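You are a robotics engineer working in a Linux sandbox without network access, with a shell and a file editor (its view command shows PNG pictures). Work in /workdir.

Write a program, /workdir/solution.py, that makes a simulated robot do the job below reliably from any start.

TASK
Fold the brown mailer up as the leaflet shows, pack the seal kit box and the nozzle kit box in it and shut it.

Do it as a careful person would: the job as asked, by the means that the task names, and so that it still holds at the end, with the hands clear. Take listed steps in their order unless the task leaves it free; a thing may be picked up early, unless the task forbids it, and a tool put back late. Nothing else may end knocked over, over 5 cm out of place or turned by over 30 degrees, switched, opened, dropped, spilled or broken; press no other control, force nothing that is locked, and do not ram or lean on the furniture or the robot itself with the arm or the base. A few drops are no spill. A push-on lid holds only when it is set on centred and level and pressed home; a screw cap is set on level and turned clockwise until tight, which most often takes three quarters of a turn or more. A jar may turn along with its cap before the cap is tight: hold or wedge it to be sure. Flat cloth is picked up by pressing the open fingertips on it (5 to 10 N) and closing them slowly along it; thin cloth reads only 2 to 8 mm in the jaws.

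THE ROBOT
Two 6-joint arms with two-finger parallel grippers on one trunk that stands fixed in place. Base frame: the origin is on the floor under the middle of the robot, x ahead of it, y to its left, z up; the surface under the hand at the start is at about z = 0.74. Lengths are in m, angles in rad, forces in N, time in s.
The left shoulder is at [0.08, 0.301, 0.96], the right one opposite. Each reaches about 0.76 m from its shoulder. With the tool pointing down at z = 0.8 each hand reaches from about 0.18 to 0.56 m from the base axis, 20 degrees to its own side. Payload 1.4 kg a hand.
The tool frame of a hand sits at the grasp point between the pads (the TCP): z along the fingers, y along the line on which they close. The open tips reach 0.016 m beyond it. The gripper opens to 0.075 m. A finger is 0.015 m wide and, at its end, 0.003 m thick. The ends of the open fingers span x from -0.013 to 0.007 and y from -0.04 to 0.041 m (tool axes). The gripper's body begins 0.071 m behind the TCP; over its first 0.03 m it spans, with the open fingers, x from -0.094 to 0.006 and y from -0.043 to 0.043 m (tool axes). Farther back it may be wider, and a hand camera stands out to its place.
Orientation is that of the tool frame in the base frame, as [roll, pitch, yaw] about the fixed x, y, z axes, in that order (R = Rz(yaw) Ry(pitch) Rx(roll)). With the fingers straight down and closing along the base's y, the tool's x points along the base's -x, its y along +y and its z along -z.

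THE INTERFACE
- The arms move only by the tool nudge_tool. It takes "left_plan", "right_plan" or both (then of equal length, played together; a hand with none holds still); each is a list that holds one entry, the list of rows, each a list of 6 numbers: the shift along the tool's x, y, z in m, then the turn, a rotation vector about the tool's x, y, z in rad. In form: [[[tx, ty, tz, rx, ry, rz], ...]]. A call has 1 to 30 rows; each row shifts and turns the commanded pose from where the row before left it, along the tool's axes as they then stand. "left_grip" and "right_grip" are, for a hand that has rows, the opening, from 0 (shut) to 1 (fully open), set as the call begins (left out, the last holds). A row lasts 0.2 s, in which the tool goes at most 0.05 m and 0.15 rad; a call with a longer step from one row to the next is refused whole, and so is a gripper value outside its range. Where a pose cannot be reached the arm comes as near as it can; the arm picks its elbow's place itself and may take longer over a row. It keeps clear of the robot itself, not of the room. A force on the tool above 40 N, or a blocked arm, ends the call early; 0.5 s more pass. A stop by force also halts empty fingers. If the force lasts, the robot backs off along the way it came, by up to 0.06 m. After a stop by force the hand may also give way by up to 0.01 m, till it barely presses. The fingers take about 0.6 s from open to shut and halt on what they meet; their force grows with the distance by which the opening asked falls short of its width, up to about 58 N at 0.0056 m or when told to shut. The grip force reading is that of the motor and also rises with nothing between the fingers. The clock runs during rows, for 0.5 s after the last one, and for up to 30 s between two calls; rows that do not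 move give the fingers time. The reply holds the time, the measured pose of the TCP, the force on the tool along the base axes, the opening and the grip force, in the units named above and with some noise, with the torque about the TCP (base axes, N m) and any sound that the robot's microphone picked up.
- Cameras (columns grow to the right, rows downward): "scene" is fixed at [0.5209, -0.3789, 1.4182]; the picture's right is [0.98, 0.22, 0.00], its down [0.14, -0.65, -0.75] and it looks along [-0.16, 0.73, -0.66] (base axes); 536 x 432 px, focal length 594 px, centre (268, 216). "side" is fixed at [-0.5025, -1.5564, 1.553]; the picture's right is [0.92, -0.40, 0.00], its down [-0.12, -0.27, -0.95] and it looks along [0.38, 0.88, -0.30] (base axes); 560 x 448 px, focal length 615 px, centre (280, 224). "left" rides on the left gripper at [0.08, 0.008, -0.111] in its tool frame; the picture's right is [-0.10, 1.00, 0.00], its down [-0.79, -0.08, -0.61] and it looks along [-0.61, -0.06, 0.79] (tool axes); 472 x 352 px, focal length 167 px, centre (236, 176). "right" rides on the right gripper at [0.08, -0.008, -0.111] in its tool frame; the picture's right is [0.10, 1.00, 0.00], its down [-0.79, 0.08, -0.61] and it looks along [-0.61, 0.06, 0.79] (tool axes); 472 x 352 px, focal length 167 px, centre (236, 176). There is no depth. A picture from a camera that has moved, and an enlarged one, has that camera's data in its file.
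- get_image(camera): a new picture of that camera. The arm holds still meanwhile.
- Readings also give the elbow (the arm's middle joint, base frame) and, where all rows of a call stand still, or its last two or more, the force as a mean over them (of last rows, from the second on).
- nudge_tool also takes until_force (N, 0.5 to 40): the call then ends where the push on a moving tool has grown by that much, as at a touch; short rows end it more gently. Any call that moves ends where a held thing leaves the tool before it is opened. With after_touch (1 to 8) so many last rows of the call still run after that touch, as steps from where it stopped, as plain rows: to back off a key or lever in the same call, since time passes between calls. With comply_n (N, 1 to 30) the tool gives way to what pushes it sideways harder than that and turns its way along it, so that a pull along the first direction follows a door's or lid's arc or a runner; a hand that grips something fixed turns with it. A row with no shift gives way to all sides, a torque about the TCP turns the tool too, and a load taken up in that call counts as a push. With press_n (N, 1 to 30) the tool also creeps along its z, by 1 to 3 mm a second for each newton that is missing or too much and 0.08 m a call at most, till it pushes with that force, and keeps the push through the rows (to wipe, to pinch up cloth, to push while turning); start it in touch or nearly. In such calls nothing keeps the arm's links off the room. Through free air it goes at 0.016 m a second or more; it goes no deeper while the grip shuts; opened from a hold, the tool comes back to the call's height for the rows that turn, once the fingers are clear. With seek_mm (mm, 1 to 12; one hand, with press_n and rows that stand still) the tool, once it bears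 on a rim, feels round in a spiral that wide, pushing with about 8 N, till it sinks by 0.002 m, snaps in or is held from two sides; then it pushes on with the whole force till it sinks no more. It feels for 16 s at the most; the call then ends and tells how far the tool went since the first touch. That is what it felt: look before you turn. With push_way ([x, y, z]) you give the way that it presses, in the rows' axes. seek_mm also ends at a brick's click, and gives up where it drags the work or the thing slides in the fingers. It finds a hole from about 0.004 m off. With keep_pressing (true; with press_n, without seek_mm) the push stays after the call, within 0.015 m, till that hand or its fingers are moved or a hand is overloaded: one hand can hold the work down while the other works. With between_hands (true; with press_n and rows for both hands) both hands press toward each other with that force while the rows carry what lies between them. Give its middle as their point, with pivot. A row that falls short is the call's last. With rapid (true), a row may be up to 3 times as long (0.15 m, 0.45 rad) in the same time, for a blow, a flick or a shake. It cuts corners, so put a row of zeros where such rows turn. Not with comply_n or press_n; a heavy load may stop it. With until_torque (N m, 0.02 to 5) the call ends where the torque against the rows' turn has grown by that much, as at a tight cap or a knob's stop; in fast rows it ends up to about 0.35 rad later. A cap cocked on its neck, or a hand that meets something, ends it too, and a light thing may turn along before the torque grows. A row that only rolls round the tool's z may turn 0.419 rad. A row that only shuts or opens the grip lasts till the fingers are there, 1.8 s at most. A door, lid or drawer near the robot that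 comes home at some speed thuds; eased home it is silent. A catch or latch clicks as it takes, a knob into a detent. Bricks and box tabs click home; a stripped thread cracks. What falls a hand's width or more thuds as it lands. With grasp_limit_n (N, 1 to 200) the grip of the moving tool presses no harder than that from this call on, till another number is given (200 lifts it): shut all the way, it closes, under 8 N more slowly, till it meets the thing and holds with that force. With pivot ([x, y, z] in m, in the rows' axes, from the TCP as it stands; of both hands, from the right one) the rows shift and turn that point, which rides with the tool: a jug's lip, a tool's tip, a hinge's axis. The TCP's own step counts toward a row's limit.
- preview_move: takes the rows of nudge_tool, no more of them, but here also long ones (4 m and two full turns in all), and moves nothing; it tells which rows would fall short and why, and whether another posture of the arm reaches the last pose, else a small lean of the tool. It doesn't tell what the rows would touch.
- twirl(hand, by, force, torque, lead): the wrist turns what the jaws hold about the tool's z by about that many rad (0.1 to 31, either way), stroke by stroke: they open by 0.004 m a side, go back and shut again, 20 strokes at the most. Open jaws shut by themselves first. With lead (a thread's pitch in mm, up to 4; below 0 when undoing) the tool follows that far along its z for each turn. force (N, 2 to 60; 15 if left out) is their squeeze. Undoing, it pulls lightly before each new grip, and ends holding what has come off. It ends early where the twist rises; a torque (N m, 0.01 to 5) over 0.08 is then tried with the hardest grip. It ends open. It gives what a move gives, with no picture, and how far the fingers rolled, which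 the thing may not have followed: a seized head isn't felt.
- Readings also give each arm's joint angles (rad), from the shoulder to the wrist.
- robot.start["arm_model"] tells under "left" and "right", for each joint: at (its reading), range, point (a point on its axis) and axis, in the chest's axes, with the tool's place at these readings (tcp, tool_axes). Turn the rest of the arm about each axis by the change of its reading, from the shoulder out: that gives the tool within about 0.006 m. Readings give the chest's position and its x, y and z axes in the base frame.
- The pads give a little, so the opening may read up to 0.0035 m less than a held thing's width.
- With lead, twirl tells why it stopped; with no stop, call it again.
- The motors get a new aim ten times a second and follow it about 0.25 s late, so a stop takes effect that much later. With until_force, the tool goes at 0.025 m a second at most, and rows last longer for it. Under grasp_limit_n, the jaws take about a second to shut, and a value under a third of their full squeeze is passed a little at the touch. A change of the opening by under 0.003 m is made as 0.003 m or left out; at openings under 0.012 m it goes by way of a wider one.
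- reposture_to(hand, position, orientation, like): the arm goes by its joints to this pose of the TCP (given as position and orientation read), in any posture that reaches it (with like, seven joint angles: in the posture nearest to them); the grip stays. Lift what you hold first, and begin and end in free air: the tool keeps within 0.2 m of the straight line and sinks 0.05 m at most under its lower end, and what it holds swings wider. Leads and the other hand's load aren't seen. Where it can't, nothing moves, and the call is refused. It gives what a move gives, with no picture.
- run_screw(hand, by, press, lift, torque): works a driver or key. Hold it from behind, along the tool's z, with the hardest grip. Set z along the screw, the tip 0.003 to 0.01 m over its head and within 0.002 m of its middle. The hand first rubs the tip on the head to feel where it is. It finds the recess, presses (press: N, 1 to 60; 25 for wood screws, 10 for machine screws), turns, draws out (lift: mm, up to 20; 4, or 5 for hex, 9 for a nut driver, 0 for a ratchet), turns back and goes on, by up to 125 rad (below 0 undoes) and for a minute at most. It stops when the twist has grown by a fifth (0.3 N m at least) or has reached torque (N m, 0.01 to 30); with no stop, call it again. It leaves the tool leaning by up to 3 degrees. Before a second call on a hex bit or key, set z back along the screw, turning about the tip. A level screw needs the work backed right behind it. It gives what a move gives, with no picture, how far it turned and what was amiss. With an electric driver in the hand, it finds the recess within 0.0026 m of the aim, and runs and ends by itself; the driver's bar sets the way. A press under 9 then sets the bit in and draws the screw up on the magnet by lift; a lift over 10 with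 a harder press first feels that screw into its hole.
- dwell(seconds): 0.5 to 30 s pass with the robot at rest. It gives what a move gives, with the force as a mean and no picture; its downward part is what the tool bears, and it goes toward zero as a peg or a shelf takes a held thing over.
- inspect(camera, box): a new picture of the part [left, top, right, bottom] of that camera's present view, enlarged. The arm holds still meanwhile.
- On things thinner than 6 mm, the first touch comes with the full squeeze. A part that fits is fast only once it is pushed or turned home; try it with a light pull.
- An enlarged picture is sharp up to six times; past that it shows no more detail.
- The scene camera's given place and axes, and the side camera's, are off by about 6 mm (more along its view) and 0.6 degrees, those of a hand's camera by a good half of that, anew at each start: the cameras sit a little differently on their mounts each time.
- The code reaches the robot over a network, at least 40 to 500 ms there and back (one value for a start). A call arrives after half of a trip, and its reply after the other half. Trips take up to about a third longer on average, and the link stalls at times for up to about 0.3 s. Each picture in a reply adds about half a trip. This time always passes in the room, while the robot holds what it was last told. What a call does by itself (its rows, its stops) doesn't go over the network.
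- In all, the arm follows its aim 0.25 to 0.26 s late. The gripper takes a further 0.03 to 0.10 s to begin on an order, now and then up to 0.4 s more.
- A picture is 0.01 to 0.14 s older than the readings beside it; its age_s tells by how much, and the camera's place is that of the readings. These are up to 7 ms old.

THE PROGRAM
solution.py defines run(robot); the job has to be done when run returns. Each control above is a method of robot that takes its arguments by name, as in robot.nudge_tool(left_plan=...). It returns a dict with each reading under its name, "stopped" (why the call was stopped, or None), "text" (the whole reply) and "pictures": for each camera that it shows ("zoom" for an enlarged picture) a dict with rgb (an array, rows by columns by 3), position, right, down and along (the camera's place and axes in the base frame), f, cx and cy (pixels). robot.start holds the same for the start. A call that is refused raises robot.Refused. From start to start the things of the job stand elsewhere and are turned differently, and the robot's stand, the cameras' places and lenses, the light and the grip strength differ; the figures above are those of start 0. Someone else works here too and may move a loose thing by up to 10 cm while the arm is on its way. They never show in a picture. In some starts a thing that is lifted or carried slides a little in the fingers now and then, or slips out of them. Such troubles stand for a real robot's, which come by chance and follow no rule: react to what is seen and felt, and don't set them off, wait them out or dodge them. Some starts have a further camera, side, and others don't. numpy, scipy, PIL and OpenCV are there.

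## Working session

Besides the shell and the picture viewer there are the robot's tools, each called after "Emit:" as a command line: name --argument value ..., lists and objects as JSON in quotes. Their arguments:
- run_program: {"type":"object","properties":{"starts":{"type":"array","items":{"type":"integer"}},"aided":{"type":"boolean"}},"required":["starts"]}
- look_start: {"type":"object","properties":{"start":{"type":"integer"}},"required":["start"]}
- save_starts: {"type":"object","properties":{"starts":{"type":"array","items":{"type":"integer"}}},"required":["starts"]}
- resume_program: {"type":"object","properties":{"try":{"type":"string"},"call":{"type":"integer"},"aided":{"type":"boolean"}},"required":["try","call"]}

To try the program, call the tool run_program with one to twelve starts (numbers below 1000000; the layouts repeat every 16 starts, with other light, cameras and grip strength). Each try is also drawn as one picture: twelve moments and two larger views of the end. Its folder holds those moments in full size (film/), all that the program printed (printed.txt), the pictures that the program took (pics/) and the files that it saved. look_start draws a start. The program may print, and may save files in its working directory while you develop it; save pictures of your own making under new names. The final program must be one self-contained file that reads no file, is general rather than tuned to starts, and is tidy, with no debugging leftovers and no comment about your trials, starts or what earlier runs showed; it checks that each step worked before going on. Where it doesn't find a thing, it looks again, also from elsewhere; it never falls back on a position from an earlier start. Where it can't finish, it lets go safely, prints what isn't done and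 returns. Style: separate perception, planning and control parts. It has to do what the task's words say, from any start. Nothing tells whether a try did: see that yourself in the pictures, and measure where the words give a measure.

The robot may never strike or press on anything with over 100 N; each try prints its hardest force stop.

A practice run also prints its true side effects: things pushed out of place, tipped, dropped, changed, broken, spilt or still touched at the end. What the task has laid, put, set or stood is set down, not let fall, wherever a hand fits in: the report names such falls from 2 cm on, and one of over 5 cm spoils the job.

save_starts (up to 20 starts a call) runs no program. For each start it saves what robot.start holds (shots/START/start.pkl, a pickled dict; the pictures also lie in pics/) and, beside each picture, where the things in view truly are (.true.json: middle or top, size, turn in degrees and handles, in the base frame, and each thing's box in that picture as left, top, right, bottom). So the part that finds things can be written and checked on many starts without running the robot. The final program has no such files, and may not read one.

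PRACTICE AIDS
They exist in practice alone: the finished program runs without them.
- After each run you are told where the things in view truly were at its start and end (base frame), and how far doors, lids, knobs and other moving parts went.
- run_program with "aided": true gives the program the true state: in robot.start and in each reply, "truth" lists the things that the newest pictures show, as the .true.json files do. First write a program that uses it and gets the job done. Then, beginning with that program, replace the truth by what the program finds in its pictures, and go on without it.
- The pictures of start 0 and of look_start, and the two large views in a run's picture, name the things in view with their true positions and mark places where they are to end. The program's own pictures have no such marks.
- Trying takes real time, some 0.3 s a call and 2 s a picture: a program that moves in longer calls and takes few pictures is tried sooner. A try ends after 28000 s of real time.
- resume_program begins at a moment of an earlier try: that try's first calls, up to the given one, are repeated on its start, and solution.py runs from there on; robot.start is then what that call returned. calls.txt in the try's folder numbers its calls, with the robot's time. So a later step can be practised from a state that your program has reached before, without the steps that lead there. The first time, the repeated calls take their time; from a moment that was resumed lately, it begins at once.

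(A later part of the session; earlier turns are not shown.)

```bash
cd /workdir; cat p/j_job.py
```

```text
# ======================================================================================
# The job
# ======================================================================================

def stages(kits):
    """The steps in their order, in groups that can be made without moving the mailer."""
    seal, nozzle = kits
    ears = [Ear(name + " ear") for name in ("left back", "right back", "right front", "left front")]
    return [[Roll("front", WALL_HEIGHT, (-60, -40, 40, 60))],
            [Roll("tuck", TUCK_END - TUCK_Y, (-35, 0, 35)), Hoist(), Crease("front"), Crease("back")],
            ears + [Rock("left"), Rock("right"), Stand(), Wrap("left"), Seat("left"), Wrap("right"), Seat("right")],
            [Drag(seal)], [Pack(seal, 0)], [Drag(nozzle)], [Pack(nozzle, seal.size[2])],
            [Wing("left wing"), Wing("right wing")], [Tuck(), Shut()]]


class Job:
    ATTEMPTS = 9

    def __init__(self, robot):
        self.arms = Arms(robot)
        self.eyes, self.kits = Eyes(self.arms), kit_boxes()
        self.scene = Scene(None, dict.fromkeys(CREASES, 0.0), None)
        self.hands = Hands(self.arms, self.eyes, self.scene)
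        self.to_do = [step.name for stage in stages(self.kits) for step in stage]

    def sight(self, hand):
        """Looks at the flat blank to learn where a hand truly is. Gives the view, if it served."""
        model = self.arms.models[hand]
        view = self.eyes.view(hand, self.scene.points(), (15, 4) if len(model.sightings) < 3 else (8, 1.5))
        if not locate_camera(view, self.scene.mailer):
            log('  sight', hand, 'failed', locate_camera.fit.count, locate_camera.fit.agreement)  #D
            return []
        self.arms.calibrate(hand, model.sightings + [(self.arms.joints(hand), view.camera)])
        return [view]

    def find_blank(self):
        """Finds the flat blank from where the cameras are, and makes a first, wary map of the table."""
        arms, eyes, scene = self.arms, self.eyes, self.scene
        views = {name: eyes.view(name, None, (15, 4) if name in HANDS else (10, 1.5)) for name in ("scene",) + HANDS}
        blank, score = find_blank([views["scene"]])
        if score < .6:
            blank, score = find_blank(views.values())
        located = [name for name, view in views.items() if locate_camera(view, blank)]
        eyes.scene_camera = views["scene"].camera
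        for hand in HANDS:
            arms.calibrate(hand, [(arms.joints(hand), views[hand].camera)] if hand in located else [])
        rough = Ground.around(*bare_table(views.values(), blank, [], Ground.CELL))
        under_arms = np.any([Ground.within(np.vstack(arms.points(hand)), 40) for hand in HANDS], 0)
        scene.mailer, scene.bare = blank, Ground(np.clip(rough.heights, 35, np.where(under_arms, 110, 300)), rough.table)
        log('blank', xyw(blank), score, located)  #D
        return bool(located)

    def calibrate(self):
        """Looks at the blank from all round with each hand. Gives the views if they agree with each other."""
        arms, eyes, scene, views = self.arms, self.eyes, self.scene, []
        for hand in HANDS:
            self.hands.park(OTHER[hand])
            for number, tool in enumerate(survey_poses(hand, arms.models[hand].mount, self.hands.router(hand), scene.mailer, 7)):
                try:
                    arms.travel(hand, tool, FULL_OPENING, scene)
                except Trouble:
                    continue
                views += self.sight(hand) + ([eyes.view(hand)] if number % 3 == 2 else [])
        self.hands.park_both()
        close, last = eyes.view("scene", scene.points(), (10, 1.5)), self.sight("left") + self.sight("right")
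        log('residuals', *[model.misfits for model in arms.models.values()], len(last))  #D
        steady = all(len(model.misfits) > 5 and np.median(model.misfits) < 2.5 for model in arms.models.values())
        if not (steady and last and locate_camera(close, scene.mailer)):
            return None
        eyes.scene_camera = close.camera
        return views + self.views()

    def survey(self):
        """Finds the flat blank, calibrates the cameras and the arms on it, finds the kit boxes and maps the table."""
        arms, eyes, scene = self.arms, self.eyes, self.scene
        for _ in range(4):
            views = self.find_blank() and self.calibrate()
            if views:
                break
            self.hands.park_both()
        else:
            raise Trouble("the flat mailer is not in sight")
        change = frame_error(arms.models)
        eyes.scene_camera, scene.mailer = change @ eyes.scene_camera, change @ scene.mailer
        for view in views:
            view.camera = change @ view.camera
        for hand, model in arms.models.items():
            arms.calibrate(hand, [(q, change @ camera) for q, camera in model.sightings])
        for hand in HANDS:
            scene.bare = Ground.around(*bare_table(views, scene.mailer, [], Ground.CELL))
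            with suppress(Trouble):
                views += self.views_round(hand, on_table(300, scene.mailer[1, 3] - MIRROR[hand] * 400, 180), 4)
        self.hands.park_both()
        for kit in self.kits:
            self.find_kit(kit, views)
        dump(views, blank=scene.mailer, kits=[kit.place for kit in self.kits])  #D
        scene.bare, scene.kits = Ground.around(*bare_table(views, scene.mailer, self.kits, Ground.CELL)), list(self.kits)

    def views(self, points=None):
        return [self.eyes.view(name, points) for name in ("scene",) + HANDS]

    def close_views(self, kit, place):
        points = apply(place, kit.corners * 1.4)
        return [self.eyes.view(name, points) for name in self.eyes.facing(points)]

    def spot(self, kit, place, views=None):
        """Looks closely for a kit box near this pose. Tells whether it is there."""
        views = views or self.close_views(kit, place)
        found = fit_kit(kit, views, place)
        dump(views, kit=kit.name, place=place, found=found)  #D
        kit.place = kit.place if found is None else found
        return found is not None

    def views_round(self, hand, place, count):
        """Pictures of the table round a place, from one pose of a hand after another."""
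        self.hands.park(OTHER[hand])
        for tool in survey_poses(hand, self.arms.models[hand].mount, self.hands.router(hand), place, count):
            self.arms.travel(hand, tool, FULL_OPENING, self.scene)
            yield self.eyes.view(hand)

    def find_kit(self, kit, views):
        """Finds a kit box on the table, in these pictures or else from elsewhere."""
        def found(views):
            return any(self.spot(kit, place) for place in kit_candidates(kit, views))

        if found(views):
            return
        place = self.scene.mailer if kit.place is None else kit.place
        for hand in sorted(HANDS, key=lambda hand: np.linalg.norm(SHOULDER[hand] - place_of(place))):
            with suppress(Trouble):
                if any(found([view, self.eyes.view("scene")]) for view in self.views_round(hand, place, 3)):
                    return
        raise Trouble(f"the {kit.name} is not in sight")

    def find_mailer(self, guesses, loose, slope):
        """Finds how the mailer lies and how far its creases are bent, near these guesses or else farther off and from elsewhere."""
        scene = self.scene
        for attempt, slope in enumerate((slope, slope, 48, 27, 40)):
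            self.hands.park_both(slope)
            views = self.views(np.vstack([apply(mailer, card_points(angles)) for mailer, angles in guesses[:2]]))
            fit, shapes = fit_mailer(views, guesses, loose), [angles for _, angles in guesses]
            report(self, views, guesses, loose, fit)  #D
            if fit.agreement > (.78 if attempt else .88) and fit.count > 120:
                scene.mailer, scene.angles = fit.mailer, fit.angles | dict.fromkeys(locked(fit.angles), 90.0)
                return
            if fit.agreement < .6:
                views = self.views()
                fits = [fit_mailer(views, [(place, angles) for angles in shapes], loose) for place in search_mailer(views, shapes[0], scene.mailer)]
                fit = max(fits, key=lambda fit: fit.agreement)
            scene.mailer, guesses = fit.mailer, [(fit.mailer, angles) for angles in shapes + [fit.angles]]
            loose = [name for name in CREASES if name in loose or attempt and name in unlocked(fit.angles)]
        raise Trouble("the mailer is not in sight")

    def look(self, step, before):
        """Finds what has come of a step that was begun with the mailer at `before`."""
        scene, states = self.scene, [step.angles, *step.options[0].states, {**step.angles, **step.outcome()}]
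        if isinstance(step, (Wrap, Seat)) and self.arms.clicks:
            heard = dict.fromkeys((step.side + " top", step.side + " inner"), 90.0)
            scene.angles, *states = (state | heard for state in (scene.angles, *states))
        guesses = [(scene.mailer, scene.angles)] + [(before @ state.get("place", np.eye(4)), state) for state in states]
        self.find_mailer(guesses, [name for name in CREASES if np.ptp([state[name] for state in states]) > 10], step.SLOPE)
        if isinstance(step, (Drag, Pack)) and not self.spot(step.kit, step.kit.place):
            self.find_kit(step.kit, self.views())
        scene.kits = [kit for kit in self.kits if kit in scene.kits and kit is not getattr(step, "kit", None) or not kit.lies_in(scene.mailer)]
        views = [self.eyes.view("scene")] if scene.kits else []
        for kit in scene.kits:
            if kit_gone(kit, views) and not self.spot(kit, kit.place):
                self.find_kit(kit, self.views())
                log('   kit moved', kit.name, xyw(kit.place))  #D

    def check(self, hand, kit=None):
        """With a hand poised, makes sure that the mailer, or else this kit box, is where it was when the step was planned."""
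        scene = self.scene
        if kit:
            planned, views = kit.place, self.close_views(kit, kit.place)
            seen = self.spot(kit, planned, views)
            if carry_length(planned, kit.place) > 20 or not seen and kit_gone(kit, views):
                raise Trouble(f"the {kit.name} has been moved")
            return
        views = [self.eyes.view(name, scene.points()) for name in ("scene", OTHER[hand])]
        fit = CardFit(views, scene.mailer, scene.angles, (20, 5)).refine((8, 5, 4, 3))
        if fit.agreement < .85 or carry_length(fit.mailer, scene.mailer) > 3: log('   check', fit.agreement, fit.count, xyw(inverse(scene.mailer) @ fit.mailer))  #D
        if carry_length(fit.mailer, scene.mailer) > 7 if fit.agreement > .6 else mailer_gone(scene.mailer, scene.angles, views):
            dump(views, guesses=[(scene.mailer, scene.angles)], loose=[])  #D
            raise Trouble("the mailer has been moved")

    def attempt(self, step, choice):
        """Makes a step and looks at what came of it. Tells whether it went as planned."""
        log('STEP', step.name, choice.hand, f'{choice.cost:.1f}', *[f'{k}={np.round(v, 1)}' for k, v in choice.notes.items() if np.ndim(v) < 2])  #D
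        before = self.scene.mailer
        try:
            self.hands.make(step, choice, self.check)
            made = True
        except Trouble as trouble:
            print(f"{step.name}: {trouble}")
            log('TROUBLE', trouble); self.hands.note('trouble')  #D
            self.hands.let_go()
            made = False
        self.scene.failures += [(hand, before @ strokes.tools[0, 0])
                                for hand, strokes in ((choice.hand, choice.stroke), (OTHER[choice.hand], choice.hold)) if strokes and not made]
        self.look(step, before)
        return made

    def move_mailer(self, goal):
        """Slides the mailer to a place, with a new grip as often as it takes."""
        scene = self.scene
        if goal is not scene.mailer: log('MOVE', xyw(scene.mailer), xyw(goal))  #D
        for _ in range(8):
            way = find_slide(scene, goal) if carry_length(scene.mailer, goal) > 14 else None
            if way is None:
                return
            leads = ((Lead if has_handle(scene) else Shove)(inverse(scene.mailer) @ way[:count], angles=dict(scene.angles)) for count in (15, 12, 9, 6, 4))
            lead, choice = next(((lead, choice) for lead in leads if (choice := lead.choose(scene)) and choice.cost < 4), (None, None))
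            if not lead:
                raise Trouble("no arm can move the mailer")
            self.attempt(lead, choice)

    def make_room(self, steps, stay):
        """Moves the mailer to where as many as possible of these steps can be made."""
        steps = in_turn(steps, dict(self.scene.angles))
        for count in sorted({len(steps), (len(steps) + 1) // 2, 1}, reverse=True):
            place = find_place(steps[:count], self.scene, stay)
            if place is not None:
                return self.move_mailer(place)
        raise Trouble("there is no room for it")

    def prepare(self, steps, placed, elsewhere):
        """The first of these steps, planned for the mailer as it is, and the way to make it. The mailer is moved as need be."""
        def plan():
            step = replace(steps[0], angles=dict(self.scene.angles))
            return step, step.choose(self.scene)

        step, choice = plan() if placed else (None, None)
        if choice and not elsewhere:
            return step, choice
        try:
            self.make_room(steps, stay=bool(choice) or not placed)
        except Trouble as trouble:
            print(f"{steps[0].name}: {trouble}")
            log('TROUBLE', trouble)  #D
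            self.find_mailer([(self.scene.mailer, self.scene.angles)], unlocked(self.scene.angles), Step.SLOPE)
        return plan()

    def work(self, stage):
        """Makes each step of a stage, as often as it takes till it is seen to be done."""
        scene, placed = self.scene, False
        for number, step in enumerate(stage):
            made, scene.failures, self.arms.effort = step.SHOWS, [], 1.0
            for attempt in itertools.count():
                if made and step.done(scene):
                    break
                if attempt == self.ATTEMPTS:
                    raise Trouble(f"{step.name} did not work")
                (step, choice), placed = self.prepare(stage[number:], placed, attempt % 3 == 2), True
                if choice:
                    made = self.attempt(step, choice) or step.SHOWS
            self.to_do.pop(0)
            self.passed(step)  #D


def run(robot):
    job = Job(robot)
    try:
        job.survey()
        for stage in stages(job.kits):
            job.work(stage)
        print("The mailer is folded, packed and shut.")
    except Exception as trouble:
        print(f"Stopped: {trouble}. Not done: {', '.join(job.to_do)}.")
        with suppress(Exception):
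            job.hands.let_go()
            job.hands.park_both()
```

```bash
cd /workdir; cat p/a_base.py p/c_mailer.py p/f_plan.py
```

```text
"""Fold the brown mailer, pack the two kit boxes in it and shut it.

Parts: geometry (arms, mailer), perception, planning, control, and the job itself.
Lengths are in mm and angles in degrees, except for joint angles (rad) and at the robot's interface.
A pose is a 4x4 matrix. A hand's pose has the tool's axes and sits midway between the fingertips.
"""
import itertools
import re
from contextlib import suppress
from dataclasses import dataclass, field, replace
from functools import cached_property, lru_cache, partial

import cv2
import numpy as np
from scipy import ndimage
from scipy.optimize import least_squares
from scipy.spatial import ConvexHull, cKDTree
from scipy.spatial.transform import Rotation

HANDS = ("left", "right")
OTHER = {"left": "right", "right": "left"}
X, Y, Z = np.eye(3)
TABLE_Z = 740.0


class Trouble(Exception):
    """A step of the job cannot be done or did not work."""


# ======================================================================================
# Geometry: poses and solids. These functions take stacks of poses as well as single ones.
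# ======================================================================================

def vec(*values):
    return np.array(values, float)


def unit(v):
    return v / np.linalg.norm(v, axis=-1, keepdims=True)


def sin(degrees):
    return np.sin(np.radians(degrees))


def cos(degrees):
    return np.cos(np.radians(degrees))


def wrap(degrees, period=360):
    return (degrees + period / 2) % period - period / 2


def heading(degrees):
    return np.stack([cos(degrees), sin(degrees), np.zeros_like(degrees)], -1)


SKEW = np.cross(np.eye(3)[:, None], np.eye(3)).transpose(0, 2, 1).reshape(3, 9)


def rotation(axis, rad):
    """The pose of a turn about a unit axis through the origin."""
    k = (axis @ SKEW).reshape(np.shape(axis)[:-1] + (3, 3))
    rad = np.asarray(rad, float)[..., None, None]
    return pose(axes=np.eye(3) + np.sin(rad) * k + (1 - np.cos(rad)) * (k @ k))


def turn(axis, degrees):
    return rotation(axis, np.radians(degrees))


def from_rotvec(v):
    return pose(axes=cv2.Rodrigues(np.asarray(v, float))[0])


def to_rotvec(p):
    return Rotation.from_matrix(p[..., :3, :3]).as_rotvec()


def pose(point=(0, 0, 0), axes=np.eye(3)):
    result = np.zeros(np.broadcast_shapes(np.shape(point)[:-1], axes.shape[:-2]) + (4, 4))
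    result[..., :3, :3], result[..., :3, 3], result[..., 3, 3] = axes[..., :3, :3], point, 1
    return result


def place_of(p):
    return p[..., :3, 3]


def inverse(p):
    return pose(axes=p.swapaxes(-1, -2)) @ pose(-place_of(p))


def apply(p, points):
    points = np.asarray(points)
    return points @ p[..., :3, :3].swapaxes(-1, -2) + (place_of(p) if points.ndim == 1 else p[..., None, :3, 3])


def on_table(x, y, yaw):
    return pose(np.stack([x, y, np.full(np.shape(x), TABLE_Z)], -1), turn(Z, yaw))


def yaw_of(p):
    return np.degrees(np.arctan2(p[..., 1, 0], p[..., 0, 0]))


def blend(a, b, t):
    return pose(place_of(a + t * (b - a)), a @ from_rotvec(t * to_rotvec(inverse(a) @ b)))


def apart(a, b):
    """Distance and angle between two poses."""
    cosine = ((a * b)[..., :3, :3].sum((-1, -2)) - 1) / 2
    return np.linalg.norm(place_of(a - b), axis=-1), np.degrees(np.arccos(np.clip(cosine, -1, 1)))


def grid(*ranges):
    """Every combination of the given values, one array for each range."""
    return [values.ravel() for values in np.meshgrid(*(np.asarray(r, float) for r in ranges), indexing="ij")]


def along_edges(corners, step, closed=True):
    """Points on a polygon's edges, at most `step` apart."""
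    corners = np.asarray(corners, float)
    ends = np.roll(corners, -1, 0) if closed else corners[1:]
    return np.vstack([np.linspace(a, b, int(np.linalg.norm(b - a) / step) + 1, endpoint=False)
                      for a, b in zip(corners, ends)])


def block(low, high):
    return np.array(list(itertools.product(*zip(low, high))), float)


def rod(start, end, radius):
    start, end = vec(*start), vec(*end)
    way = unit(end - start)
    ring = apply(turn(way, np.arange(22.5, 360, 45)), unit(np.cross(way, X if abs(way[0]) < .8 else Y))) * radius * 1.05
    return np.vstack([start + ring, end + ring])


class Solid:
    """A union of convex pieces, with points on its edges and a table of distances around it."""

    def __init__(self, pieces, step, cell, reach):
        self.hulls, self.cell, self.reach = [ConvexHull(corners) for corners in pieces], cell, reach
        points = []
        for corners, hull in zip(pieces, self.hulls):
            points.append(corners[hull.vertices])
            for face, (simplex, neighbours) in enumerate(zip(hull.simplices, hull.neighbors)):
                for k, other in enumerate(neighbours):
                    if other > face and hull.equations[face, :3] @ hull.equations[other, :3] < .999:
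                        points.append(along_edges(corners[np.delete(simplex, k)], step, False)[1:])
        self.points = np.unique(np.vstack(points).round(1), axis=0)
        self.low = self.points.min(0) - reach - cell

    @cached_property
    def table(self):
        x, y, z = np.ix_(*(np.arange(a, b + self.reach + 2 * self.cell, self.cell, dtype=np.float32)
                           for a, b in zip(self.low, self.points.max(0))))
        table = np.float32(self.reach)
        for hull in self.hulls:
            piece = np.float32(-np.inf)
            for a, b, c, d in np.unique(hull.equations.round(4), axis=0).astype(np.float32):
                piece = np.maximum(piece, a * x + b * y + (c * z + d))
            table = np.minimum(table, piece)
        return table

    def distance(self, places, points):
        """Least signed distance of the points from the solid at each of its places, `reach` at the most."""
        if not len(points):
            return np.full(places.shape[:-2], float(self.reach))
        to_cells = (pose(self.cell / 2 - self.low) @ inverse(places))[..., :3, :].astype(np.float32) / self.cell
        cells = (to_cells @ np.c_[points, np.ones(len(points))].T.astype(np.float32)).astype(np.int32)
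        return self.table.ravel()[np.ravel_multi_index(tuple(np.moveaxis(cells, -2, 0)), self.table.shape, "clip")].min(-1)




# ======================================================================================
# Geometry: the mailer
# Its frame lies on the table under the middle of the floor panel: x to the right, y toward the lid.
# ======================================================================================

BOARD = 3.0
HALF_DEPTH, WALL_HEIGHT = 51.5, 63.1
EAR_X, OUTER_X, TOP_X, INNER_X, INNER_END = 85.0, 88.0, 151.3, 158.0, 218.4
LID_Y, WING_X, TUCK_Y, TUCK_END = 114.6, 76.5, 214.0, 271.0
SIDES = {"left": -1, "right": 1}
SHUT = {"lid": 92, "tuck": 88, "left wing": 91, "right wing": 91}


@dataclass
class Panel:
    """One stiff panel: its outline on the flat blank and the crease that joins it to its parent."""
    outline: np.ndarray
    parent: str = None
    hinge: tuple = (0, 0)
    outward: tuple = (0, 1)

    def __post_init__(self):
        self.outline = np.array(self.outline, float)
        if cv2.contourArea(self.outline.astype(np.float32), True) < 0:
            self.outline = self.outline[::-1]
        self.out, self.pivot = vec(*self.outward, 0), vec(*self.hinge, BOARD / 2)
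        self.axis = np.cross(self.out, Z)
        lattice = np.stack(grid(*[np.arange(-120, 120, 6)] * 2), 1) @ turn(Z, 17)[:2, :2] + self.outline.mean(0)
        inside = [p for p in lattice if cv2.pointPolygonTest(self.outline.astype(np.float32), p, True) > 2]
        flat = np.vstack([along_edges(self.outline, 4), np.reshape(inside, (-1, 2))])
        self.points = np.c_[flat, np.full(len(flat), BOARD / 2)]

    def covers(self, points):
        """Whether these points of the flat blank lie within the panel's hull."""
        sides = ConvexHull(self.outline).equations
        return (points @ sides[:, :2].T + sides[:, 2] < 0).all(-1)

    def fold(self, angle):
        return pose(self.pivot) @ turn(self.axis, angle) @ pose(-self.pivot)


def symmetric(half):
    return half + [(-x, y) for x, y in reversed(half)]


def make_panels():
    notch = [(11, -LID_Y), (9.5, -109.1), (5.5, -105.1), (.1, -103.6)]
    panels = {
        "floor": Panel(symmetric([(OUTER_X, -HALF_DEPTH), (OUTER_X, HALF_DEPTH)])),
        "front": Panel(symmetric([(85.3, -HALF_DEPTH), (85.3, -LID_Y)] + notch), "floor", (0, -HALF_DEPTH), (0, -1)),
        "back": Panel(symmetric([(85.3, HALF_DEPTH), (85.3, LID_Y), (77.5, LID_Y)]), "floor", (0, HALF_DEPTH)),
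        "lid": Panel(symmetric([(77.5, LID_Y), (77.5, 117.6), (77.5, 208), (77.5, 214.5), (72.3, 214.5)]), "back", (0, LID_Y)),
        "tuck": Panel(symmetric([(72.3, 214.5), (72.3, 250), (70.6, 257.5), (66, 264.5), (58.8, 269.3),
                                 (51.5, TUCK_END)]), "lid", (0, TUCK_Y))}
    ear = vec((85.3, 54.7), (131.8, 54.7), (131.8, 96.5), (107, 111), (85.3, 112.3))
    wing = vec((77.5, 117.6), (84, 118.1), (92.5, 120.7), (103.7, 127.7), (113, 136), (121.8, 146.5),
               (130.6, 159.5), (130.6, 188.5), (77.5, 208))
    outer = vec((OUTER_X, -53), (TOP_X, -53), (TOP_X, -48.6), (TOP_X, 48.6), (TOP_X, 53), (OUTER_X, 53))
    top = vec((TOP_X, -48.6), (INNER_X, -48.3), (INNER_X, 48.3), (TOP_X, 48.6))
    inner = vec((INNER_X, -48.3), (INNER_END, -45.6), (INNER_END, -10.5), (221.2, -8), (221.2, 8),
                (INNER_END, 10.5), (INNER_END, 45.6), (INNER_X, 48.3))
    for side, s in SIDES.items():
        for name, outline, parent, hinge_x in [
                ("front ear", ear * (1, -1), "front", EAR_X), ("back ear", ear, "back", EAR_X),
                ("wing", wing, "lid", WING_X), ("outer", outer, "floor", OUTER_X),
                ("top", top, side + " outer", TOP_X), ("inner", inner, side + " top", INNER_X)]:
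            panels[f"{side} {name}"] = Panel(outline * (s, 1), parent, (s * hinge_x, 0), (s, 0))
    return panels


PANELS = make_panels()


def panel_poses(angles):
    """Where each panel of the flat blank has gone at these crease angles, in the mailer's frame.

    An entry "place" among the angles moves the whole mailer.
    """
    poses = {"floor": angles.get("place", np.eye(4))}
    for name, panel in PANELS.items():
        if panel.parent:
            angle = angles.get(name, 0)
            poses[name] = poses[panel.parent] @ panel.fold(angle) if angle else poses[panel.parent]
    return poses


def card_points(angles, names=PANELS):
    poses = panel_poses(angles)
    return np.vstack([np.zeros((0, 3))] + [apply(poses[name], PANELS[name].points) for name in names])


# ======================================================================================
# Planning: what is where, and clear ways for the arms
# ======================================================================================

class Ground:
    """A map of the table's plane: where the table is, and how high whatever stands round the work place may be."""
    CELL = 10
    CELLS = map_cells(CELL)

    def __init__(self, heights, table):
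        self.heights, self.table = heights, table
        self.tops = np.full(heights.shape, -1000.0)
        for cells, drop in ((1, 0), (2, 15), (3, 40)):
            spread = cv2.dilate(heights, cv2.getStructuringElement(cv2.MORPH_ELLIPSE, (2 * cells + 1,) * 2))
            self.tops = np.maximum(self.tops, np.where(spread > 0, TABLE_Z + spread - drop, -1000))

    @classmethod
    def within(cls, points, margin=0.0):
        """The cells within the hull of these points."""
        sides = ConvexHull(points[:, :2]).equations
        return (cls.CELLS @ sides[:, :2].T + sides[:, 2] <= margin).all(-1)

    @classmethod
    def around(cls, seen, bare, ceilings):
        """Only the bare table and the gap between it and the robot are free. The broader a thing, the higher it may be."""
        regions, _ = ndimage.label(bare)
        bare = regions == np.bincount(regions[bare]).argmax()
        table = cls.within(cls.CELLS[bare & seen], -cls.CELL)
        gap = cls.within(np.vstack([cls.CELLS[bare], block((-200, -560), (TRUNK_FRONT + 60, 560))])) & ~table
        gap &= ndimage.binary_propagation(cls.CELLS[..., 0] < TRUNK_FRONT, mask=gap & ~bare) | bare
        depth = ndimage.distance_transform_edt(~(bare | gap)) * cls.CELL
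        return cls(np.where(depth > 0, np.clip(3.5 * (depth - cls.CELL), 30, ceilings), 0), table | bare & seen)

    @lru_cache(8)
    def with_blocks(self, blocks):
        """The map with these things on it, each given by its corners."""
        heights = self.heights
        for corners in map(np.array, blocks):
            heights = np.maximum(heights, self.within(corners) * (corners[:, 2].max() - TABLE_Z))
        return Ground(heights, self.table)

    @cached_property
    def room(self):
        """How far each cell is from the nearest thing."""
        return (ndimage.distance_transform_edt(self.heights == 0) - ndimage.distance_transform_edt(self.heights > 0) - .5) * self.CELL

    @cached_property
    def support(self):
        """How far each cell is within the table's edge."""
        return (ndimage.distance_transform_edt(self.table) - ndimage.distance_transform_edt(~self.table)) * self.CELL

    def at(self, values, points):
        cells = np.rint((points[..., :2] - self.CELLS[0, 0]) / self.CELL).astype(int)
        return values.ravel()[np.ravel_multi_index((cells[..., 0], cells[..., 1]), values.shape, "clip")]

    def clearance(self, points):
        return (points[..., 2] - self.at(self.tops, points)).min(-1)


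def blocks(*things):
    """Things, each given by points on it, as a key for the map that has them on it."""
    return tuple(tuple(map(tuple, points[ConvexHull(points).vertices].round())) for points in things)


@dataclass
class Scene:
    """The mailer's pose and crease angles, the kit boxes that are not yet in it, and the bare surroundings."""
    mailer: np.ndarray
    angles: dict
    bare: Ground
    kits: list = field(default_factory=list)
    failures: list = field(default_factory=list)        # hands, each with a pose from which the present step has failed

    @property
    def ground(self):
        return self.bare.with_blocks(blocks(*(kit.outline for kit in self.kits)))

    def points(self):
        return apply(self.mailer, card_points(self.angles))

    def without(self, kit):
        return replace(self, kits=[other for other in self.kits if other is not kit])


def carry_length(a, b):
    """One measure for how far apart two poses are."""
    distance, angle = apart(a, b)
    return np.hypot(distance, 3 * angle)


def above_trunk(points):
    return np.maximum(points[..., 0] - TRUNK_FRONT, points[..., 2] - TRUNK_TOP).min(-1) - 20


def room_clearance(parts, ground, wary=0):
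    """Room left between an arm and the table, the things on it and the robot's own trunk, columns and mast."""
    fingers, palm, wrist, forearm = parts_points(parts[:2]), *(parts_points([part]) for part in parts[2:])
    every, hand = np.concatenate([fingers, palm, wrist, forearm], -2), np.concatenate([fingers, palm], -2)
< truncated lines 368-451 >
...arm has no clear way")

    @staticmethod
    def branch(node):
        return [node[0]] + (Router.branch(node[1]) if node[1] else [])

    def shorten(self, corners):
        for _ in range(3):
            points = [p for a, b in zip(corners, corners[1:]) for p in np.linspace(a, b, 3, endpoint=False)] + corners[-1:]
            corners, at = points[:1], 0
            while at < len(points) - 1:
                at = next((k for k in range(len(points) - 1, at + 1, -1) if self.free(points[at], points[k])), at + 1)
                corners.append(points[at])
        return corners

    def route(self, start, goal):
        """Hand poses for the way through free air, and for the way in to the goal."""
        leave, arrive = self.way_out(start), self.way_out(goal)[::-1]
        corners = self.connect(leave[-1], arrive[0])
        through = leave + [q for a, b in zip(corners, corners[1:]) for q in self.line(a, b)[1:]]
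        return forward(self.hand, np.array(through)), forward(self.hand, np.array(arrive))


# ======================================================================================
# Planning: choosing among ways to make a stroke
# ======================================================================================

@dataclass
class Strokes:
    """Candidates for one stroke of a hand, in the mailer's frame. Axis 0 counts candidates, axis 1 stations.

    `states` are the crease angles at each station. The fingertips may touch the panels in `touched`,
    and the whole fingers those in `held`. `press` is the most that the hand pushes down.
    """
    tools: np.ndarray
    openings: np.ndarray
    states: list
    cost: np.ndarray
    touched: tuple = ()
    held: tuple = ()
    notes: dict = field(default_factory=dict)
    press: float = 0

    def __post_init__(self):
        self.openings = np.broadcast_to(self.openings, self.tools.shape[:2]).astype(float)
        self.cost = np.broadcast_to(self.cost, len(self.tools)).astype(float)

    def __len__(self):
        return len(self.tools)

    def __getitem__(self, which):
        return replace(self, tools=self.tools[which], openings=self.openings[which], cost=self.cost[which],
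                       notes={name: values[which] for name, values in self.notes.items()})

    def keep(self, room, least, enough, weight):
        """Drops the candidates with too little room and charges the others for what they lack."""
        return replace(self, cost=self.cost + weight * (1 - np.minimum(room / enough, 1)) ** 2)[room >= least]

    def __add__(self, other):
        def both(a, b):
            return np.concatenate([a, b])
        return replace(self, tools=both(self.tools, other.tools), openings=both(self.openings, other.openings),
                       cost=both(self.cost, other.cost), notes={name: both(self.notes[name], other.notes[name]) for name in self.notes})

    def best(self, count):
        return self[np.argsort(self.cost)[:count]]

    def thinned(self, count):
        """So many of the candidates: most of the cheap ones and fewer of the dear."""
        if len(self) <= count:
            return self
        shuffled = np.random.default_rng(0).permutation(len(self))
        share = np.linspace(0, 1, count) ** 2
        return self[shuffled[np.argsort(self.cost[shuffled], kind="stable")][np.arange(count) + (share * (len(self) - count)).astype(int)]]


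def card_room(strokes, slack):
    """The room between each candidate's hand and the card that it should not touch; exact down to `slack` below nothing."""
    room = np.full(len(strokes), np.inf)
    for station in np.argsort(-np.abs(np.arange(len(strokes.states)) - len(strokes.states) / 2)):
        alive = np.flatnonzero(room + slack >= 1)
        state = strokes.states[station]
        others = [name for name in PANELS if name not in strokes.touched + strokes.held]
        apart_from, touched, everything = card_points(state, others), card_points(state, strokes.touched), card_points(state)[::3]
        for some in np.array_split(alive, len(alive) // 200 + 1) if len(alive) else ():
            tools = strokes.tools[some, station]
            fingers = finger_parts(tools, strokes.openings[some, station])
            tips = cKDTree(np.vstack([place_of(places) for _, places in fingers]))
            near = np.vstack([apart_from[tips.query(apart_from, distance_upper_bound=125)[0] < 125],
                              touched[tips.query(touched)[0] > 18]])
            room[some] = np.min([room[some], parts_distance(fingers, near) - BOARD / 2,
                                 (PALM.distance(tools, everything) - BOARD / 2) * .6 - 1], 0)
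    return room


def clear_of_card(strokes, slack=0):
    """The candidates whose hand touches the card only where it should, or elsewhere bends it by `slack` at the most."""
    return strokes.keep(card_room(strokes, slack) + slack, 1, 8, 3)


def mostly_clear_of_card(strokes):
    """The candidates that are clear of the card; where there are hardly any, also those that brush it."""
    for slack in (0, 3, 6, 10):
        clear = clear_of_card(strokes, slack)
        if len(clear) >= 6:
            break
    return clear


def within_reach(strokes, hand, mailer):
    margin = joint_margin(solve(hand, mailer @ strokes.tools)).min(1)
    return strokes.keep(margin, .08, .3, 1.5)


def pressing_parts(hand, q, opening, press):
    """The arm as it is told to go, so as to push down with this force."""
    return arm_parts(hand, command_for(hand, q, -press * Z), opening)


def clear_of_room(strokes, hand, scene):
    q = solve(hand, scene.mailer @ strokes.tools)
    room = room_clearance(arm_parts(hand, q, strokes.openings), scene.ground)
    if strokes.press:
        room = np.minimum(room, above_trunk(parts_points(pressing_parts(hand, q, strokes.openings, strokes.press))) + 6)
    return strokes.keep(room.min(1), 0, 15, 1.5)


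def arm_clear_of_card(strokes, hand, scene):
    room = np.full(len(strokes), np.inf)
    for station, state in enumerate(strokes.states):
        parts = arm_parts(hand, solve(hand, scene.mailer @ strokes.tools[:, station]), 0.0)
        room = np.minimum(room, parts_distance(parts[3:], apply(scene.mailer, card_points(state)[::7])))
    return strokes.keep(room, 8, 20, 1)


def feasible(strokes, hand, scene):
    """The candidates that this arm can make, cheapest first."""
    for tool in (tool for failed, tool in scene.failures if failed == hand):
        strokes = replace(strokes, cost=strokes.cost + 1.2 * np.exp(-(carry_length(tool, scene.mailer @ strokes.tools[:, 0]) / 50) ** 2))
    strokes = clear_of_room(within_reach(strokes, hand, scene.mailer).thinned(300), hand, scene)
    return arm_clear_of_card(strokes, hand, scene).best(300)


def rough_cost(strokes, hand, places, ground):
    """A quick guess at what the cheapest candidate costs with the mailer at each of these places."""
    strokes, costs = strokes.thinned(70), []
    stations = np.unique(np.linspace(0, len(strokes.states) - 1, 5).round().astype(int))
    marks = vec((-94, -43, -87), (-94, 43, -87), (102, 0, -120), (-44, 0, -211), (-75, 0, -260))
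    for some in np.array_split(places, len(places) // 200 + 1):
        tools = some[:, None, None] @ strokes.tools[:, stations]
        margin, points = joint_margin(solve(hand, tools)).min(-1), apply(tools, marks)
        room = np.minimum(ground.clearance(points), above_trunk(points)).min(-1)
        cost = strokes.cost + 1.5 * (1 - np.minimum(margin / .3, 1)) ** 2
        costs.append(np.where((margin > .1) & (room > 5), cost, np.inf).min(1, initial=np.inf))
    return np.concatenate(costs)


def swept_points(strokes, hand, mailer, until=None):
    """Points on the arm through the stations of the first candidate."""
    q, openings = solve(hand, mailer @ strokes.tools[0, :until]), strokes.openings[0, :until]
    return arm_points(arm_parts(hand, q, openings), strokes.press and pressing_parts(hand, q[-1], openings[-1], strokes.press))


def clear_of_arm(strokes, hand, mailer, other_arm):
    q, openings = solve(hand, mailer @ strokes.tools[:, 0]), strokes.openings[:, 0]
    gap = np.minimum(arm_gap(arm_parts(hand, q, openings), other_arm), arm_gap(pressing_parts(hand, q, openings, strokes.press), other_arm, False))
    return strokes.keep(gap, 0, 20, 1.5)


@dataclass
class Choice:
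    """The hand and the candidate for a step, and the candidate with which the other hand holds the card."""
    hand: str
    stroke: Strokes
    hold: Strokes = None

    @property
    def cost(self):
        return self.stroke.cost[0] + (self.hold.cost[0] if self.hold else 0)

    @property
    def notes(self):
        return {name: values[0] for name, values in self.stroke.notes.items()}


def cheapest(choices):
    return min((choice for choice in choices if choice.stroke), key=lambda choice: choice.cost, default=None)


@dataclass
class Step:
    """One step of the job, planned for the shape that the mailer has at `angles`.

    Each kind of step gives its candidates (`strokes`), the angles that it should leave (`outcome`),
    and whether the scene shows that it is `done`.
    """
    angles: dict = field(default=None, kw_only=True)
    HELD_UNTIL = None       # the station from which on the other hand need not hold the card
    PRESS, PINNED = 0, 18   # the forces with which the hand that makes the step, and the other, press the card down
    SHOWS = True            # whether pictures can tell that the step is still to be made
    SLOPE = 36              # how steeply the hands' cameras look down to tell what has come of it

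    def holds(self, states):
        """Candidates for the other hand, if it has to hold the card meanwhile."""
        return None

    def outcome(self):
        return {}

    @cached_property
    def options(self):
        strokes = self.strokes()
        holds = self.holds(strokes.states)
        return mostly_clear_of_card(replace(strokes.thinned(6000), press=self.PRESS)), holds and mostly_clear_of_card(replace(holds, press=self.PINNED))

    def rate(self, places, scene):
        """A quick guess at the step's cost with the mailer at each of these places."""
        (strokes, holds), costs = self.options, [np.full(len(places), np.inf)]
        for hand in HANDS if strokes else ():
            cost = rough_cost(strokes, hand, places, scene.ground)
            if holds:
                crossing = MIRROR[hand] * (places[:, 1, :3] @ place_of(strokes.tools).reshape(-1, 3).mean(0))
                cost += np.maximum(crossing - 30, 0) / 20
                alive = np.isfinite(cost)
                cost[alive] += rough_cost(holds.thinned(25), OTHER[hand], places[alive], scene.ground).clip(max=3)
            costs.append(cost)
        return np.min(costs, 0)

    def choose(self, scene):
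        """The cheapest way to make the step, if there is one."""
        (strokes, holds), choices = self.options, []
        for hand in HANDS:
            options = feasible(strokes, hand, scene)
            if holds is None or not options:
                choices += [Choice(hand, options[:1])] if options else []
                continue
            holders = feasible(holds, OTHER[hand], scene).thinned(120)
            for number in np.unique(np.geomspace(1, len(options), 12).astype(int) - 1) if holders else ():
                option = options[number:number + 1]
                if all(option.cost[0] + holders.cost[0] < choice.cost for choice in choices):
                    swept = swept_points(option, hand, scene.mailer, self.HELD_UNTIL)
                    hold = clear_of_arm(holders, OTHER[hand], scene.mailer, swept).best(1)
                    choices += [Choice(hand, option, hold)] if hold else []
        return cheapest(choices)


# ======================================================================================
# Planning: where to look from
# ======================================================================================

def in_sight(cameras, points, opening=0):
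    """The share of these points that a hand's camera sees past its own fingers."""
    local = apply(inverse(cameras), points)
    across, down = np.moveaxis(local[..., :2] / np.maximum(local[..., 2:], 1), -1, 0)
    lowest = np.select([np.abs(across) > .95, np.abs(across) < opening / 280], [.6, .35], -.14)
    return ((np.abs(across) < 1.3) & (down > -1) & (down < lowest)).mean(-1)


def free_poses(hand, low, high, most_lean, count):
    """Hand poses of all sorts within a box that the arm reaches easily."""
    random, (axes, _) = np.random.default_rng(0), attitudes(most_lean)
    tools = pose(random.uniform(low, high, (count, 3)), random.choice(axes, count))
    return tools[joint_margin(solve(hand, tools)) > .16]


def survey_poses(hand, mount, router, blank, count):
    """Poses, as unlike each other as can be, from which a hand's camera sees much of the flat blank."""
    outline = apply(blank, OUTLINES[1:].reshape(-1, 3)[::3])
    middle = (outline.mean(0) * 2 + (380, 0, TABLE_Z)) / 3
    tools = free_poses(hand, (250, middle[1] - 230, TABLE_Z + 75), middle + (170, 230, 190), 50, 12000)
    tools = tools[np.argsort(-in_sight(tools @ mount, outline) + np.linalg.norm(place_of(tools) - middle, axis=1) / 1500)[:len(tools) // 5]]
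    tools = tools[router.clearance(solve(hand, tools)) > 23]
    if len(tools) < count:
        raise Trouble(f"the {hand} hand cannot look at the blank")
    q, chosen = solve(hand, tools) * (2.5, 1.5, 1.2, 1.2, 1.2, .7), [0]
    while len(chosen) < count:
        chosen.append(np.linalg.norm(q[:, None] - q[chosen], axis=-1).min(1).argmax())
    return tools[sorted(chosen, key=lambda number: q[number, 5])]


def lookout(hand, mount, router, target, watcher, slope):
    """A pose at its own side from which a hand's camera looks down on these points without hiding them from the watcher."""
    middle, height = (target.min(0) + target.max(0)) / 2, TABLE_Z + np.interp(slope, (15, 36), (40, 110))
    aside = middle[1] - MIRROR[hand] * 440
    tools = free_poses(hand, (210, aside - 110, height), (480, aside + 110, height + 130), 40, 12000)
    eyes = place_of(tools @ mount) - middle
    cost = (6 * (1 - in_sight(tools @ mount, target[::len(target) // 30 + 1])) + ((np.linalg.norm(eyes, axis=1) - 480) / 120) ** 2 +
            ((np.degrees(np.arcsin(unit(eyes)[:, 2])) - slope) / (.4 * slope)) ** 2 + 2 * (1 + tools[:, 2, 2]) + (solve(hand, tools)[:, 5] / 2) ** 2)
    tools, cost = tools[np.argsort(cost)[:250]], np.sort(cost)[:250]
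    q, target = solve(hand, tools), target[::len(target) // 60 + 1]
    sight_lines = np.linspace(target, target + 520 * unit(watcher - target), 14).reshape(-1, 3)
    cost += np.where(router.clearance(q) > 23, 0, np.inf) + 4 * (parts_distance(arm_parts(hand, q, FULL_OPENING), sight_lines) < 12)
    if not np.isfinite(cost).any():
        raise Trouble(f"the {hand} arm has no place to wait")
    return tools[cost.argmin()]
```

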